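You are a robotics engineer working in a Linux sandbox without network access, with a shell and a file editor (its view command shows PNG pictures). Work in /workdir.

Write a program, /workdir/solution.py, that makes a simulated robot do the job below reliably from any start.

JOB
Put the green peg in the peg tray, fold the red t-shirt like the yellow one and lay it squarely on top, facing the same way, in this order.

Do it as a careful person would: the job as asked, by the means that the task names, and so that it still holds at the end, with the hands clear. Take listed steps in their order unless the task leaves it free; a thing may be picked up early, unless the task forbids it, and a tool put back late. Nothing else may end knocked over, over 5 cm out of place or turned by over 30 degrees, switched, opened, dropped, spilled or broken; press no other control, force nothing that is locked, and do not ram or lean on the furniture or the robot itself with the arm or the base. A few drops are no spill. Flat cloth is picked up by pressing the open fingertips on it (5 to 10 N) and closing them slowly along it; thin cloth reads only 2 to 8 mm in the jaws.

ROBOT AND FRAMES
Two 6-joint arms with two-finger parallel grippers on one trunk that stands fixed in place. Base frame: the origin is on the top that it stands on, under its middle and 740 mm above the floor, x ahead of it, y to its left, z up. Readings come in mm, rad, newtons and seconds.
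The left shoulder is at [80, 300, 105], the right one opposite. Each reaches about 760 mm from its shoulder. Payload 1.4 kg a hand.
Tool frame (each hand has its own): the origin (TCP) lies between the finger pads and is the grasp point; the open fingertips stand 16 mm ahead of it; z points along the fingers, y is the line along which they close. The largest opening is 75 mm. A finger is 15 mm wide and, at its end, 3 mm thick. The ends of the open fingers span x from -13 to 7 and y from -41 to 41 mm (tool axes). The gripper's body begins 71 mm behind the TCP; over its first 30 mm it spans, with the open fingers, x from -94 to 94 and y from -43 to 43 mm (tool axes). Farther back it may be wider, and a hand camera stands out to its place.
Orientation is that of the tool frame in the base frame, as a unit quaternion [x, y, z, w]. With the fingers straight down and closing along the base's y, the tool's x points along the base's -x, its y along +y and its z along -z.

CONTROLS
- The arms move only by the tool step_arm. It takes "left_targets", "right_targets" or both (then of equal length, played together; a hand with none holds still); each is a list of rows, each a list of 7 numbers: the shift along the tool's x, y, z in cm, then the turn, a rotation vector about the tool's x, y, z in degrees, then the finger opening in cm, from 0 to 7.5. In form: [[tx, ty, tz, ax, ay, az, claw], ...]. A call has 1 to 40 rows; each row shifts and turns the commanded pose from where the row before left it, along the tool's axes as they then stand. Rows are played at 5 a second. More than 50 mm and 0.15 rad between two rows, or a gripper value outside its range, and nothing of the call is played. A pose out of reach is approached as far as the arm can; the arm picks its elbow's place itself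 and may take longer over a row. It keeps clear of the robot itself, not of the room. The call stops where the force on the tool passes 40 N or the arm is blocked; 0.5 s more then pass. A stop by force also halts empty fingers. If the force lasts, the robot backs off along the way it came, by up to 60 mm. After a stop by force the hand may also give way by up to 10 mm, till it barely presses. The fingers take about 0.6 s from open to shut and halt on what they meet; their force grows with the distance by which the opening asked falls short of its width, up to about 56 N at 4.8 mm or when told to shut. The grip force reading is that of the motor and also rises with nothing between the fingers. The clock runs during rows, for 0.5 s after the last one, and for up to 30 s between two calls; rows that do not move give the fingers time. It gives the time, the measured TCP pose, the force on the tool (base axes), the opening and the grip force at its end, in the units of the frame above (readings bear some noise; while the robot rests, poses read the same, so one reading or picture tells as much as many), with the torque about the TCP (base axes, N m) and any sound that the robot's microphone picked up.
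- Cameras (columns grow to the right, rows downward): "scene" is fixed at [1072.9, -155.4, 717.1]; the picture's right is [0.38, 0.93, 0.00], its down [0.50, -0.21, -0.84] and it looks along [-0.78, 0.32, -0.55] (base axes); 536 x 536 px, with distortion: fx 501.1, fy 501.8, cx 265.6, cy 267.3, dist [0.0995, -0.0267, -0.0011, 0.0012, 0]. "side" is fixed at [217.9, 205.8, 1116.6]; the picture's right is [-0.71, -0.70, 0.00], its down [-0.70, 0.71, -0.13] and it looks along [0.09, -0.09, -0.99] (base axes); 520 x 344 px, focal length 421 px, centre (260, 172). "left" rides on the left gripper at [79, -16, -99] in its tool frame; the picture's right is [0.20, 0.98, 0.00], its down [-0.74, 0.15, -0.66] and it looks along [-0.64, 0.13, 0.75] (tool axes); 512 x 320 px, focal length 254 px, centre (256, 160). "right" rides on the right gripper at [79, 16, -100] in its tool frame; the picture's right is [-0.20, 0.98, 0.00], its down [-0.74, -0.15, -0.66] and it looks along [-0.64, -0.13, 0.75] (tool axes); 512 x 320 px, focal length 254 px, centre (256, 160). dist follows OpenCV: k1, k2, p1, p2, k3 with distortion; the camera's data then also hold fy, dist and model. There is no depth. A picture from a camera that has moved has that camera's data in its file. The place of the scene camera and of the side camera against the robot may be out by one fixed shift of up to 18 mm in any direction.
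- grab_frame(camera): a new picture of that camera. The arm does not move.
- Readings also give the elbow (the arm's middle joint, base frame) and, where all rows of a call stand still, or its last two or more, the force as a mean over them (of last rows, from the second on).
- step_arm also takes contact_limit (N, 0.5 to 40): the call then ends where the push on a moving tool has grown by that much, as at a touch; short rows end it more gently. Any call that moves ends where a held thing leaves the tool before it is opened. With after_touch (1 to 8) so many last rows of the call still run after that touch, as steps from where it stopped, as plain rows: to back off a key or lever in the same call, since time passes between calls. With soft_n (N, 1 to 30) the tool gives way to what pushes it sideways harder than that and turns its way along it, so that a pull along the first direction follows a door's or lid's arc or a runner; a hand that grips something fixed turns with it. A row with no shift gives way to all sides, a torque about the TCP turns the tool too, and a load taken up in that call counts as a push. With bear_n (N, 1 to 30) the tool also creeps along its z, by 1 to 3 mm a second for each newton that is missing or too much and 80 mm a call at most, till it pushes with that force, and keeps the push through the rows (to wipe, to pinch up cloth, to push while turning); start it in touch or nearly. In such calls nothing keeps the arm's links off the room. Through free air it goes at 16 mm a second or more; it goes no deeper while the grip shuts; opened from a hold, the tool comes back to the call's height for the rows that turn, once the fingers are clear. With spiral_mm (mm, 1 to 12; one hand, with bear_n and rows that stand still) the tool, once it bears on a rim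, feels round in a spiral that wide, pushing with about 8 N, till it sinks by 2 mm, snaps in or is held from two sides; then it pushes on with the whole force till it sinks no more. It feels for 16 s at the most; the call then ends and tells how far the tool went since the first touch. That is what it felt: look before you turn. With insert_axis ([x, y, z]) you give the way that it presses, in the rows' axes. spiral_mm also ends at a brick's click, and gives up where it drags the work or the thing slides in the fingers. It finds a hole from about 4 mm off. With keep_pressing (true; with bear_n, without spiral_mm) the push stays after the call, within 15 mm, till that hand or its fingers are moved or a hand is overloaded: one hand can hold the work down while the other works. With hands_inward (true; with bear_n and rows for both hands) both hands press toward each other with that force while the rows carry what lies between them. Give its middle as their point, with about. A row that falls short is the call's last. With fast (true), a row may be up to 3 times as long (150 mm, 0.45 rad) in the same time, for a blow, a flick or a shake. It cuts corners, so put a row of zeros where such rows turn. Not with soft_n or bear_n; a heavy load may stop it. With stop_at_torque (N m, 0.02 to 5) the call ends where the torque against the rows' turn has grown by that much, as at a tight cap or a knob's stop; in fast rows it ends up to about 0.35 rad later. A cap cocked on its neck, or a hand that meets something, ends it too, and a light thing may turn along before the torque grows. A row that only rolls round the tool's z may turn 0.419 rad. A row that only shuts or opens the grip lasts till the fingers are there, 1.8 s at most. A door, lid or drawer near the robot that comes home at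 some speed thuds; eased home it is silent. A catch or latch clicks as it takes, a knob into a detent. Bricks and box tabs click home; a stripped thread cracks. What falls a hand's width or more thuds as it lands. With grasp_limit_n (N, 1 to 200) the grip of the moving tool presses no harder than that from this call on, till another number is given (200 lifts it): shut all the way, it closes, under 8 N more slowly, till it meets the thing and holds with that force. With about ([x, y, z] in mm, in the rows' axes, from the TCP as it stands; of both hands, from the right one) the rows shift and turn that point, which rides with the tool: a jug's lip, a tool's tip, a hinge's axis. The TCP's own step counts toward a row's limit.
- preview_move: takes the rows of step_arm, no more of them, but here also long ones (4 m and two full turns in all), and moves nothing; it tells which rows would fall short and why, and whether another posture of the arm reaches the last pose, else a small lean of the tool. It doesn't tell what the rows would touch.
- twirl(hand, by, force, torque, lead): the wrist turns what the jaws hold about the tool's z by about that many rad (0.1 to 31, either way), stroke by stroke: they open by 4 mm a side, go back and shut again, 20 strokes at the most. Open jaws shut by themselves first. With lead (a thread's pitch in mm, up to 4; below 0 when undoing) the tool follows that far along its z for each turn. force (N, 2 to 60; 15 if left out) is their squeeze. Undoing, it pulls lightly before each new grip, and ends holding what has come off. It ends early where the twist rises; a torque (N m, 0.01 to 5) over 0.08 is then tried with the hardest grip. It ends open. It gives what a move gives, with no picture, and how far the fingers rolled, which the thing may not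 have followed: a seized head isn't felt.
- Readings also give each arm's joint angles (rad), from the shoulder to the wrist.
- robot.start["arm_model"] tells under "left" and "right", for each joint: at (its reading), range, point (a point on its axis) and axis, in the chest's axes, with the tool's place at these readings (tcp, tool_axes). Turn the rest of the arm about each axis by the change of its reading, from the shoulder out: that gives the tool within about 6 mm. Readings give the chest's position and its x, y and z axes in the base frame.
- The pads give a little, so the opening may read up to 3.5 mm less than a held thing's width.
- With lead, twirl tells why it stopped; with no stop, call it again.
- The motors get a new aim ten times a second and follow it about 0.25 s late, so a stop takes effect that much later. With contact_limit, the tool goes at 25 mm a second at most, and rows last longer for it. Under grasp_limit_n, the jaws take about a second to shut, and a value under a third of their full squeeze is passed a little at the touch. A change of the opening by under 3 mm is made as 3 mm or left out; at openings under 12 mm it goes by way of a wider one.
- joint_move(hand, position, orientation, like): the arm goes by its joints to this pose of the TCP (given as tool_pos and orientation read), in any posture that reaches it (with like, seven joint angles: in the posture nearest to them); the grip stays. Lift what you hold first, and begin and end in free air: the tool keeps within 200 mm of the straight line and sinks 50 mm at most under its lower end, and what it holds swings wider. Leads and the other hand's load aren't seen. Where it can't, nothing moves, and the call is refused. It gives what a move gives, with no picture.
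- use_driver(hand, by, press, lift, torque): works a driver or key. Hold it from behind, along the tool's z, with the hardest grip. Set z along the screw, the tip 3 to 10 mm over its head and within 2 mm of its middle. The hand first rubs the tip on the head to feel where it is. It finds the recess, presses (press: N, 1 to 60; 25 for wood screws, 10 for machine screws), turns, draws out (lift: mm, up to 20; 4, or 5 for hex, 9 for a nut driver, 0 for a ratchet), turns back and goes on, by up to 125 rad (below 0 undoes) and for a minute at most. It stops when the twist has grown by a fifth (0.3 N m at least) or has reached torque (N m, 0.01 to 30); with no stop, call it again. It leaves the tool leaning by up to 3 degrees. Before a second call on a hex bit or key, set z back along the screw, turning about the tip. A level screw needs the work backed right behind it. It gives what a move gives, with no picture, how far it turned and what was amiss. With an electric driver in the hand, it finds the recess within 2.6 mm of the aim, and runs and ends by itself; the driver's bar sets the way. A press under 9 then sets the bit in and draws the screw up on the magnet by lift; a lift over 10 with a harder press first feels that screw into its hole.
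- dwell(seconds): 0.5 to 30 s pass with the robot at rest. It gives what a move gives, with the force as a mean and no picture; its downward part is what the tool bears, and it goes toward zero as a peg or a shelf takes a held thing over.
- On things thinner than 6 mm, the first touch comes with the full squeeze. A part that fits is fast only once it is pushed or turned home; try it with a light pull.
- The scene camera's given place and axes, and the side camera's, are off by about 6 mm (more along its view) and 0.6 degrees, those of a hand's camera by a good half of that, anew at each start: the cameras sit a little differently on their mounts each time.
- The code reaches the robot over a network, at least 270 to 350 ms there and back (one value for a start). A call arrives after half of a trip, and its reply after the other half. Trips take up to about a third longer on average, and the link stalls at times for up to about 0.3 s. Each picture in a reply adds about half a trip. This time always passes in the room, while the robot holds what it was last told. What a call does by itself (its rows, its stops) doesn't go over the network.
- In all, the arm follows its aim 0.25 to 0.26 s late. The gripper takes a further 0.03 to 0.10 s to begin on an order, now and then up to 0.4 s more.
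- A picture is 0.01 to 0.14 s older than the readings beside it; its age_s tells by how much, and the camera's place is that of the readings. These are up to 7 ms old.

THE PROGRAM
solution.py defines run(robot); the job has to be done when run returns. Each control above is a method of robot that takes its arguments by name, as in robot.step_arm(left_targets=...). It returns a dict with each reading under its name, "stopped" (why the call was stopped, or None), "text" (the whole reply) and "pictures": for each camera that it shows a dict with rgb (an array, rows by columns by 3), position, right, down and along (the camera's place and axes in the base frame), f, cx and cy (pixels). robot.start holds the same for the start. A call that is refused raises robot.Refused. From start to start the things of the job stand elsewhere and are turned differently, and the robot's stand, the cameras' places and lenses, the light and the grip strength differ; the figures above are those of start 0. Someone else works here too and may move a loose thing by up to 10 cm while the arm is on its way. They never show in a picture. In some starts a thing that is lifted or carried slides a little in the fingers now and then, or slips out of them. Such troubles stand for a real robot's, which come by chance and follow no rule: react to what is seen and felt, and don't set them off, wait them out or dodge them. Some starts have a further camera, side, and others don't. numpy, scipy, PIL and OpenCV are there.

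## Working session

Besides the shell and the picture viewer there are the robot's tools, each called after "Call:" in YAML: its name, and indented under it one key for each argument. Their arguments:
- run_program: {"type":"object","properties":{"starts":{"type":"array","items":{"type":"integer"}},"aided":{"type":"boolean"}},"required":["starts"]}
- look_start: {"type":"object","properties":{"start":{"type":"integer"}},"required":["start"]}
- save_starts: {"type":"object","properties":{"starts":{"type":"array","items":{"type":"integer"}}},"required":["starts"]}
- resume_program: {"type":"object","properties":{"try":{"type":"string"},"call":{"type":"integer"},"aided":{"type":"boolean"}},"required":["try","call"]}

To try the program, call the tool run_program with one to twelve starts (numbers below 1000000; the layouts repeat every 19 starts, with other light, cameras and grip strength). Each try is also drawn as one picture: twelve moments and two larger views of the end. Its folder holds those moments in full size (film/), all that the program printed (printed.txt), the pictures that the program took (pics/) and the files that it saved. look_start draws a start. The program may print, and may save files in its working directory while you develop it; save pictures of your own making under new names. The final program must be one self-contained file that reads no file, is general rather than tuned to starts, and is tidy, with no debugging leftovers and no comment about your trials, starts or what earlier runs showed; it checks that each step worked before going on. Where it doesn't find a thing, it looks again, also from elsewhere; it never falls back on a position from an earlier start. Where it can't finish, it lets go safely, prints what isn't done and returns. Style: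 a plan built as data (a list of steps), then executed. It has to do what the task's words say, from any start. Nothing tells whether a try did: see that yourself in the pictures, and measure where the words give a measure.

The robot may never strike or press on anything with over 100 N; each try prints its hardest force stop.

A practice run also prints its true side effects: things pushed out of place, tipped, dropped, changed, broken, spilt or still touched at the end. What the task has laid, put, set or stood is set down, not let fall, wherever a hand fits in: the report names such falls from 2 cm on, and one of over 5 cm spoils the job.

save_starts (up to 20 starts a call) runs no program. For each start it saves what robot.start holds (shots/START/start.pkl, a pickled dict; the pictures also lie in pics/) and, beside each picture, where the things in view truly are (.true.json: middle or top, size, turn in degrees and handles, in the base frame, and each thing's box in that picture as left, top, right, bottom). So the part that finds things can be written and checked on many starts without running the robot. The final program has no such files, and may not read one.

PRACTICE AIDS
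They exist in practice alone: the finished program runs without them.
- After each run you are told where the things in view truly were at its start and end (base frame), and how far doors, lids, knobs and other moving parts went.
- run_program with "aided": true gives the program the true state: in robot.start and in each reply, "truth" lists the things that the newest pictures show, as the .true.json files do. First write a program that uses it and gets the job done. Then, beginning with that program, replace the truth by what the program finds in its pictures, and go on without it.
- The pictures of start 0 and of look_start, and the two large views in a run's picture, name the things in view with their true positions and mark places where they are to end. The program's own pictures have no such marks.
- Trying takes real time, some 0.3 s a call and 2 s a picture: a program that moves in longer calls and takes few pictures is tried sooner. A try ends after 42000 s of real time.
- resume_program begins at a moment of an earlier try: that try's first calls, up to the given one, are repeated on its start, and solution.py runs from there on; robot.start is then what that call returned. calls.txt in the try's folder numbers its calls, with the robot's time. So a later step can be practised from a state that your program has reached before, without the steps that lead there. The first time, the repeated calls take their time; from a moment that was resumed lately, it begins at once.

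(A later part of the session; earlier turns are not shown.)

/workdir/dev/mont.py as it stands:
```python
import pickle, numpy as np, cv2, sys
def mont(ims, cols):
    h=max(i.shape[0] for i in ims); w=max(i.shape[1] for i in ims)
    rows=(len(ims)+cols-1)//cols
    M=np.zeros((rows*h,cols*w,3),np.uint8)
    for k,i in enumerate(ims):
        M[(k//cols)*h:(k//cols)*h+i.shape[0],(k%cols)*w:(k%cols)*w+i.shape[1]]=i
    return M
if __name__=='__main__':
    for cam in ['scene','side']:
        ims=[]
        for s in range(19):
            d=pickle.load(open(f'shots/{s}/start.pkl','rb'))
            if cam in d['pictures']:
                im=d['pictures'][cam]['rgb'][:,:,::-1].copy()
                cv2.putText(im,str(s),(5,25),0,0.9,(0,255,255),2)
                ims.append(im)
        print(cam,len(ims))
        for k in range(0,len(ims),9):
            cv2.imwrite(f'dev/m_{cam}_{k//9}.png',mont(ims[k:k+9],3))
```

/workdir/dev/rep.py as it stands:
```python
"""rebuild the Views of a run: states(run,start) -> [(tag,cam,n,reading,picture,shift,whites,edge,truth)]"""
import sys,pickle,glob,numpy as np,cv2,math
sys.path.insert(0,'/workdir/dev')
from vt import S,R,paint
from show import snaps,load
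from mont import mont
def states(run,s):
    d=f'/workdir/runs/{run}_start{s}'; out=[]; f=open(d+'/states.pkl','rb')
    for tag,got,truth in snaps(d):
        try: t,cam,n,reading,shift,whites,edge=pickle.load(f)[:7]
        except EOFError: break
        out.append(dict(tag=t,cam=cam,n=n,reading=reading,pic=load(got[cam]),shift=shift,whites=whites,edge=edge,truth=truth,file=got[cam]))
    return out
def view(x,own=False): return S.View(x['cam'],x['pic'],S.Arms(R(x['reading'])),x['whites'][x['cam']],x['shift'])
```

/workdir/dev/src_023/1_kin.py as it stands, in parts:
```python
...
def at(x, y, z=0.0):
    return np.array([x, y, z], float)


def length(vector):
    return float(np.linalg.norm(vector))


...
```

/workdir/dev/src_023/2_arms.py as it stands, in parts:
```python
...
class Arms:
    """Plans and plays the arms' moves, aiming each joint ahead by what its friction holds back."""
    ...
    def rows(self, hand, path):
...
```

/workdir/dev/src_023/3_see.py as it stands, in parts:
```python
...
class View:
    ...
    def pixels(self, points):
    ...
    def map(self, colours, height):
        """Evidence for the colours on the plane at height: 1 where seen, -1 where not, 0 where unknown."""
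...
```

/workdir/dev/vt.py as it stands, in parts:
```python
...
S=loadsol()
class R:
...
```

View /workdir/dev/o.png

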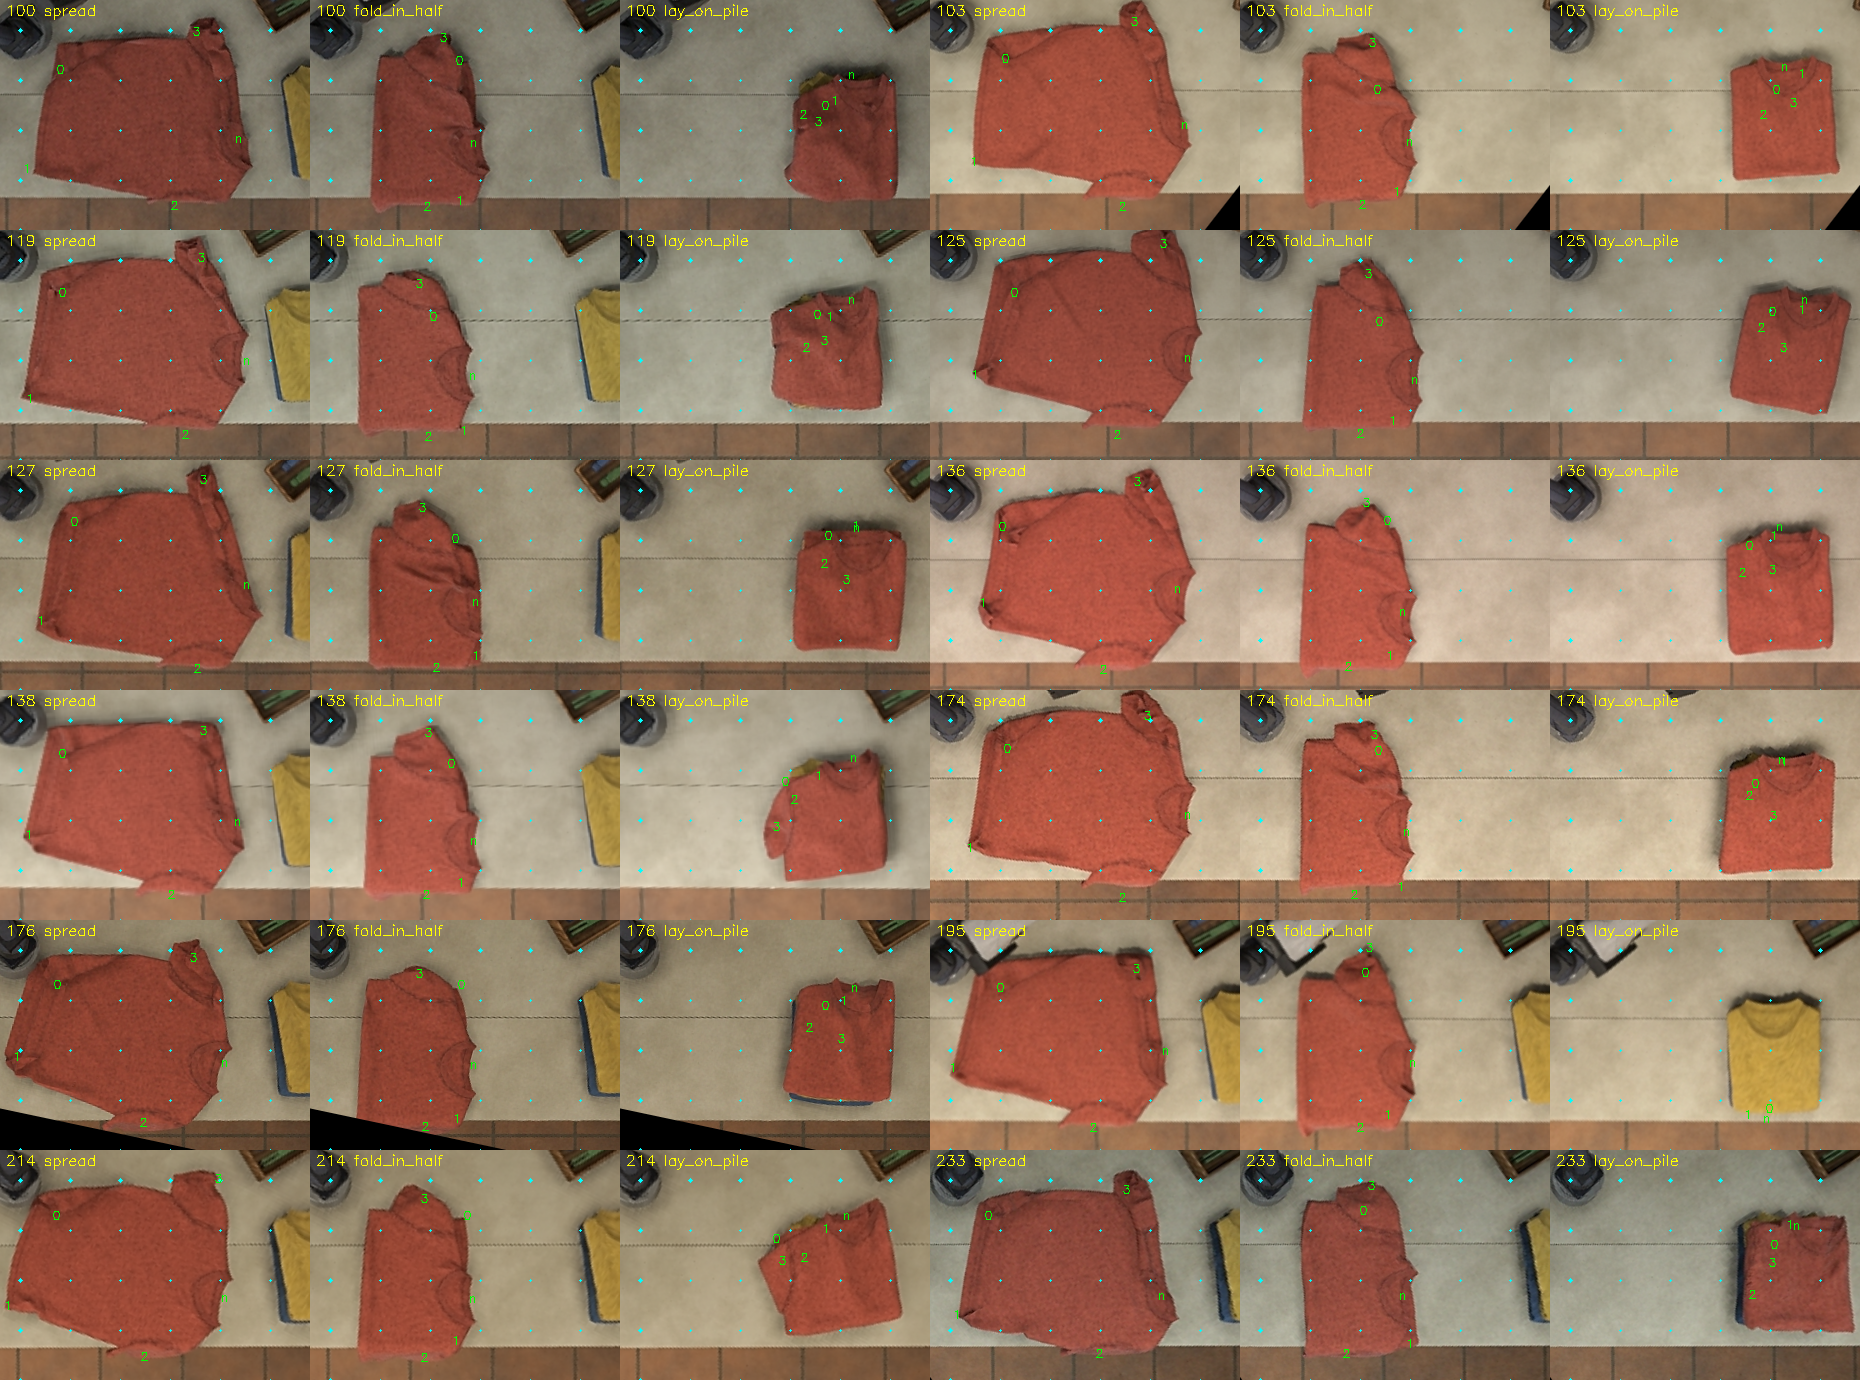

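```bash
cd /workdir; cat > dev/hang.py <<'EOF'
"""python3 dev/hang.py RUN starts tag [cam]: crops of the raw pictures around the hands"""
import sys; sys.path.insert(0,'/workdir/dev')
from rep import *
run,ss,tag=sys.argv[1:4]; cam=(sys.argv[4:] or ['scene'])[0]; rows=[]; W=300
for s in ss.split(','):
    ims=[]
    for x in states(run,s):
        if x['tag']==tag and x['cam']==cam:
            v=view(x); a=S.Arms(R(x['reading'])); c=S.at(370,-200,140) if 'lay' in tag else S.at(270,-200,110)
            p=v.pixels(c[None])[0]; w=int(520*v.picture['f']/S.length(c-v.position))
            im=cv2.resize(cv2.getRectSubPix(v.picture['rgb'][:,:,::-1].copy(),(w,w),tuple(map(float,p))),(W,W),interpolation=cv2.INTER_CUBIC)
            im=np.uint8(np.clip(im*(180/np.percentile(im,85)),0,255)); cv2.putText(im,s,(5,15),0,0.5,(0,255,255),1); ims.append(im)
    rows.append(ims)
n=max(map(len,rows)); cv2.imwrite('/workdir/dev/o.png',np.vstack([np.hstack(r+[np.zeros((W,W,3),np.uint8)]*(n-len(r))) for r in rows]))
EOF
python3 dev/hang.py 024 138,214,195,100,233,136 hang_lay; for s in 138 214 195 100 233 136; do echo "#### $s"; awk '/^== lay_on/{f=1} /^== return/{f=0} f' runs/024_start$s/log.txt | grep "pinched\|pinch {\|HANG\|there\|RELEASE\|left the\|stop" | head -12 | sed 's/array//g; s/  */ /g' | cut -c1-190; done
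```

```text
#### 138
 there {'left': ([-12. , 4. , -3.5]), 'right': ([-4., -8., -4.])}
 pinch {'right': (([ 94.6, -300.5, 4. ]), 88), 'left': (([ 227.5, -306.1, 4. ]), -92)} misses {'left': ([-0.8, 22.7, 0. ]), 'right': ([-4.1, 13. , 0. ])}
 pinched [5.0, 5.0] deeper [0, 15]
 HANG [(([ 249.1, -200.3, 258.2]), 4.2), (([ 129.2, -221.2, 260.5]), 4.5)]
 HANG [(([ 366.5, -172.2, 355.6]), 4.2), (([ 285. , -260.7, 342.4]), 4.2)]
 HANG [(([ 483.3, -143.2, 361.5]), 3.9), (([ 494.9, -269.7, 362.4]), 4.2)]
 HANG [(([ 243. , -120.1, 203.1]), 3.9), (([ 240.6, -251.7, 211.2]), 3.9)]
 HANG [(([ 457.2, -143.9, 61.1]), 3.9), (([ 469.6, -267.2, 68. ]), 3.9)]
 RELEASE {'left': [67.0, 28.0, 65.0], 'right': [64.0, -84.0, 72.0]} [3.9, 3.9]
#### 214
 there {'left': ([-8. , 4. , -3.9]), 'right': ([ -8. , -16. , -3.9])}
 pinch {'right': (([ 95.2, -288.9, 4. ]), 86), 'left': (([ 228., -297., 4.]), -94)} misses {'left': ([-0.7, 14.5, 0. ]), 'right': ([-10.4, 12.5, 0. ])}
 pinched [4.8, 4.8] deeper [0, 0]
 HANG [(([ 267.8, -201.8, 267.9]), 4.4), (([ 124.3, -211.5, 261. ]), 4.4)]
 HANG [(([ 386.9, -138.7, 360.5]), 4.4), (([ 299.8, -261.6, 362. ]), 4.4)]
 HANG [(([ 482.9, -107.1, 360.7]), 4.4), (([ 497. , -261.4, 375.1]), 4.4)]
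 HANG [(([ 238.4, -109.5, 207.9]), 4.1), (([ 243.4, -265.9, 207.3]), 4.1)]
 HANG [(([ 458.6, -114.3, 61. ]), 4.1), (([ 472. , -264.3, 71.7]), 4.1)]
 RELEASE {'left': [69.0, 46.0, 65.0], 'right': [61.0, -85.0, 76.0]} [4.1, 4.1]
#### 195
 there {'left': ([-8. , 0. , -3.7]), 'right': ([ -4. , -12. , -4.7])}
 pinch {'right': (([ 100., -302., 4.]), 90), 'left': (([ 233., -302., 4.]), -90)} misses {'left': ([ 3.2, 24.7, 0. ]), 'right': ([-5.2, 5. , 0. ])}
 pinched [6.1, 5.8] deeper [0, 15]
 HANG [(([ 259.9, -195.9, 262.5]), 4.8), (([ 133.7, -231.1, 259.2]), 5.3)]
 HANG [(([ 373.2, -176.2, 356.1]), 4.6), (([ 292.2, -272.9, 350. ]), 5.0)]
 HANG [(([ 498.4, -153.4, 361.3]), 4.6), (([ 505.9, -284.2, 362.6]), 4.6)]
 HANG [(([ 253.7, -135.2, 206.9]), 4.5), (([ 251.3, -268.7, 211.5]), 4.0)]
 HANG [(([ 475.2, -155. , 61.6]), 4.5), (([ 480.2, -282.7, 64.2]), 4.2)]
 RELEASE {'left': [71.0, 28.0, 65.0], 'right': [64.0, -87.0, 69.0]} [4.5, 4.2]
#### 100
 there {'left': ([-10. , -4. , -3.5]), 'right': ([-10. , -18. , -4.3])}
 pinch {'right': (([ 96.2, -294. , 4. ]), 88), 'left': (([ 229.1, -299. , 4. ]), -92)} misses {'left': ([ 0.7, 24.4, 0. ]), 'right': ([-8.1, 15. , 0. ])}
 pinched [4.3, 4.6] deeper [0, 0]
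 HANG [(([ 267.8, -193.7, 264. ]), 4.1), (([ 127.3, -213. , 260.5]), 3.5)]
 HANG [(([ 366.5, -179.4, 354.4]), 4.1), (([ 261.9, -267.7, 348.8]), 3.5)]
 HANG [(([ 485.3, -144.7, 364.9]), 4.1), (([ 487.4, -293.9, 356.3]), 3.2)]
 HANG [(([ 242.4, -118.6, 204. ]), 3.8), (([ 232.8, -270.2, 209.2]), 3.2)]
 HANG [(([ 459.5, -141.4, 61.3]), 3.8), (([ 457.9, -288.5, 63. ]), 3.2)]
 RELEASE {'left': [68.0, 37.0, 65.0], 'right': [59.0, -96.0, 67.0]} [3.8, 3.2]
#### 233
[154.7s real 2101] lay_on_pile rows 26 ['stops so far: 1']
[158.8s real 2112] lay_on_pile rows 16 ['stops so far: 1']
[166.0s real 2133] lay_on_pile rows 26 ['stops so far: 1']
 there {'left': ([-10. , -2. , -2.8]), 'right': ([-12. , -16. , -4.7])}
[172.8s real 2146] lay_on_pile rows 30 ['stops so far: 1']
 pinch {'right': (([ 114.8, -302.8, 4. ]), 94), 'left': (([ 247.6, -294.3, 4. ]), -86)} misses {'left': ([-14.3, 12.7, 0. ]), 'right': ([-6.8, 0.8, 0. ])}
[175.8s real 2154] lay_on_pile rows 5 ['stops so far: 1']
[178.9s real 2211] lay_on_pile rows 11 ['stops so far: 1']
[181.4s real 2294] lay_on_pile rows 8 ['stops so far: 1']
[182.8s real 2322] lay_on_pile rows 2 ['stops so far: 1']
[184.0s real 2328] lay_on_pile rows 2 ['stops so far: 1']
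[187.9s real 2447] lay_on_pile rows 12 ['stops so far: 1']
#### 136
 there {'left': ([-4. , 2. , -2.5]), 'right': ([ -6. , -20. , -1.9])}
 pinch {'right': (([ 92.9, -293.3, 4. ]), 88), 'left': (([ 225.8, -299. , 4. ]), -92)} misses {'left': ([-2.1, -1.9, 0. ]), 'right': ([-10.4, 3.8, 0. ])}
 pinched [6.2, 5.7] deeper [0, 0]
 HANG [(([ 265. , -228.3, 263.8]), 5.5), (([ 119.2, -226.2, 264.4]), 5.2)]
 HANG [(([ 369.8, -160.9, 354.2]), 4.9), (([ 268.1, -268. , 356.5]), 5.0)]
 HANG [(([ 490.4, -130.1, 370.3]), 4.8), (([ 490.4, -278.8, 358.6]), 4.8)]
 HANG [(([ 247.6, -112. , 206.3]), 4.8), (([ 240.3, -260.8, 215.4]), 4.5)]
 HANG [(([ 466.9, -130.9, 65.4]), 4.6), (([ 463.2, -276.6, 69.1]), 4.5)]
 RELEASE {'left': [72.0, 44.0, 68.0], 'right': [62.0, -79.0, 71.0]} [4.6, 4.5]
```

View /workdir/dev/o.png

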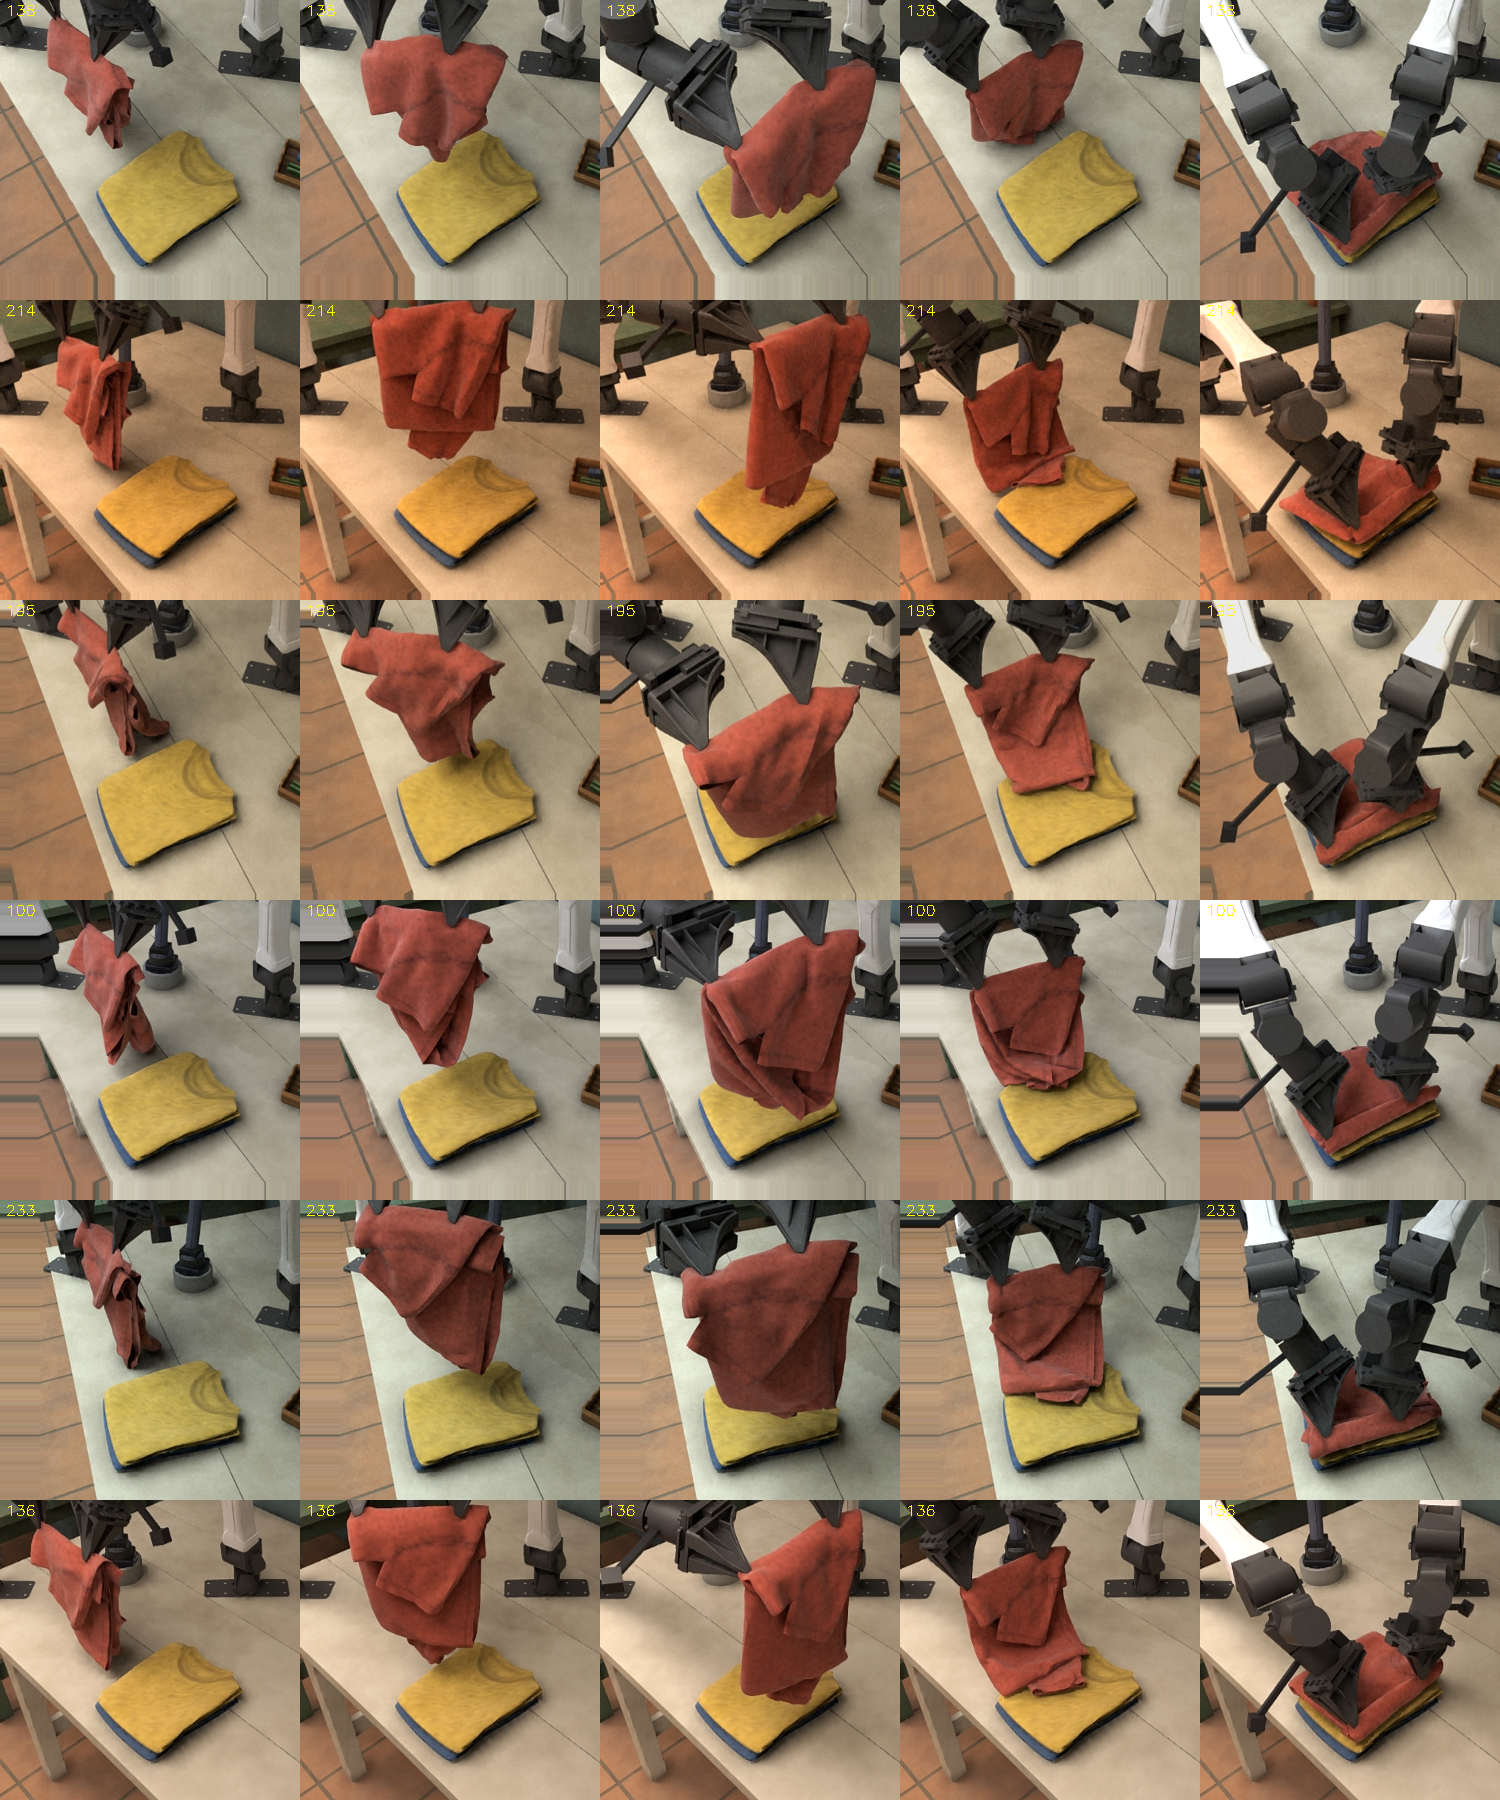

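```bash
cd /workdir; ls src dev runs | head -150; wc -l src/*.py
```

```text
dev:
balls.pkl
base.py
bstats.py
chk1.py
col.pkl
col.py
e1.py
e2.py
e3.py
e4.py
ed.py
fake.py
fake2.py
fin.py
fit2.py
fit3.py
fit4.py
fitcol.py
fitj.py
hang.py
kin.py
last.py
m_scene_0.png
m_scene_1.png
m_scene_2.png
m_side_0.png
m_side_1.png
m_side_2.png
mk.sh
mont.py
mot0.py
o.png
o1.png
o2.png
o5.png
opt0.py
ortho.py
pinchstats.py
r10.py
r11.py
r12.py
r13.py
r14.py
r15.py
r16.py
r17.py
r19.py
r20.py
r21.py
r23.py
rep.py
seq.py
show.py
sol_019.py
src_011
src_012
src_013
src_014
src_015
src_016
src_017
src_019
src_020
src_021
src_022
src_023
t1.py
t10.py
t11.py
t12.py
t13.py
t14.py
t15.py
t16.py
t17.py
t18.py
t19.py
t2.py
t20.py
t21.py
t22.py
t23.py
t24.py
t3.py
t4.py
t5.py
t6.py
t7.py
t8.py
t9.py
tips.py
tr.py
tr2.py
vt.py

runs:
002_start0
003_start0
003_start10
003_start3
003_start5
004_start0
004_start1
004_start10
004_start12
004_start13
004_start15
004_start16
004_start3
004_start4
004_start9
005_start0
005_start1
005_start10
005_start12
005_start13
005_start14
005_start16
005_start3
005_start9
006_start18
006_start2
006_start6
009_start0
009_start11
009_start12
009_start14
009_start2
009_start3
009_start4
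009_start5
009_start6
009_start7
009_start8
009_start9
010_start0
010_start10
010_start12
010_start13
010_start15
010_start2
010_start3
010_start4
010_start5
010_start6
010_start8
010_start9
011_start0
  194 src/1_kin.py
  178 src/2_arms.py
  224 src/3_see.py
  229 src/4_work.py
  392 src/5_job.py
   89 src/dbg.py
 1306 total
```

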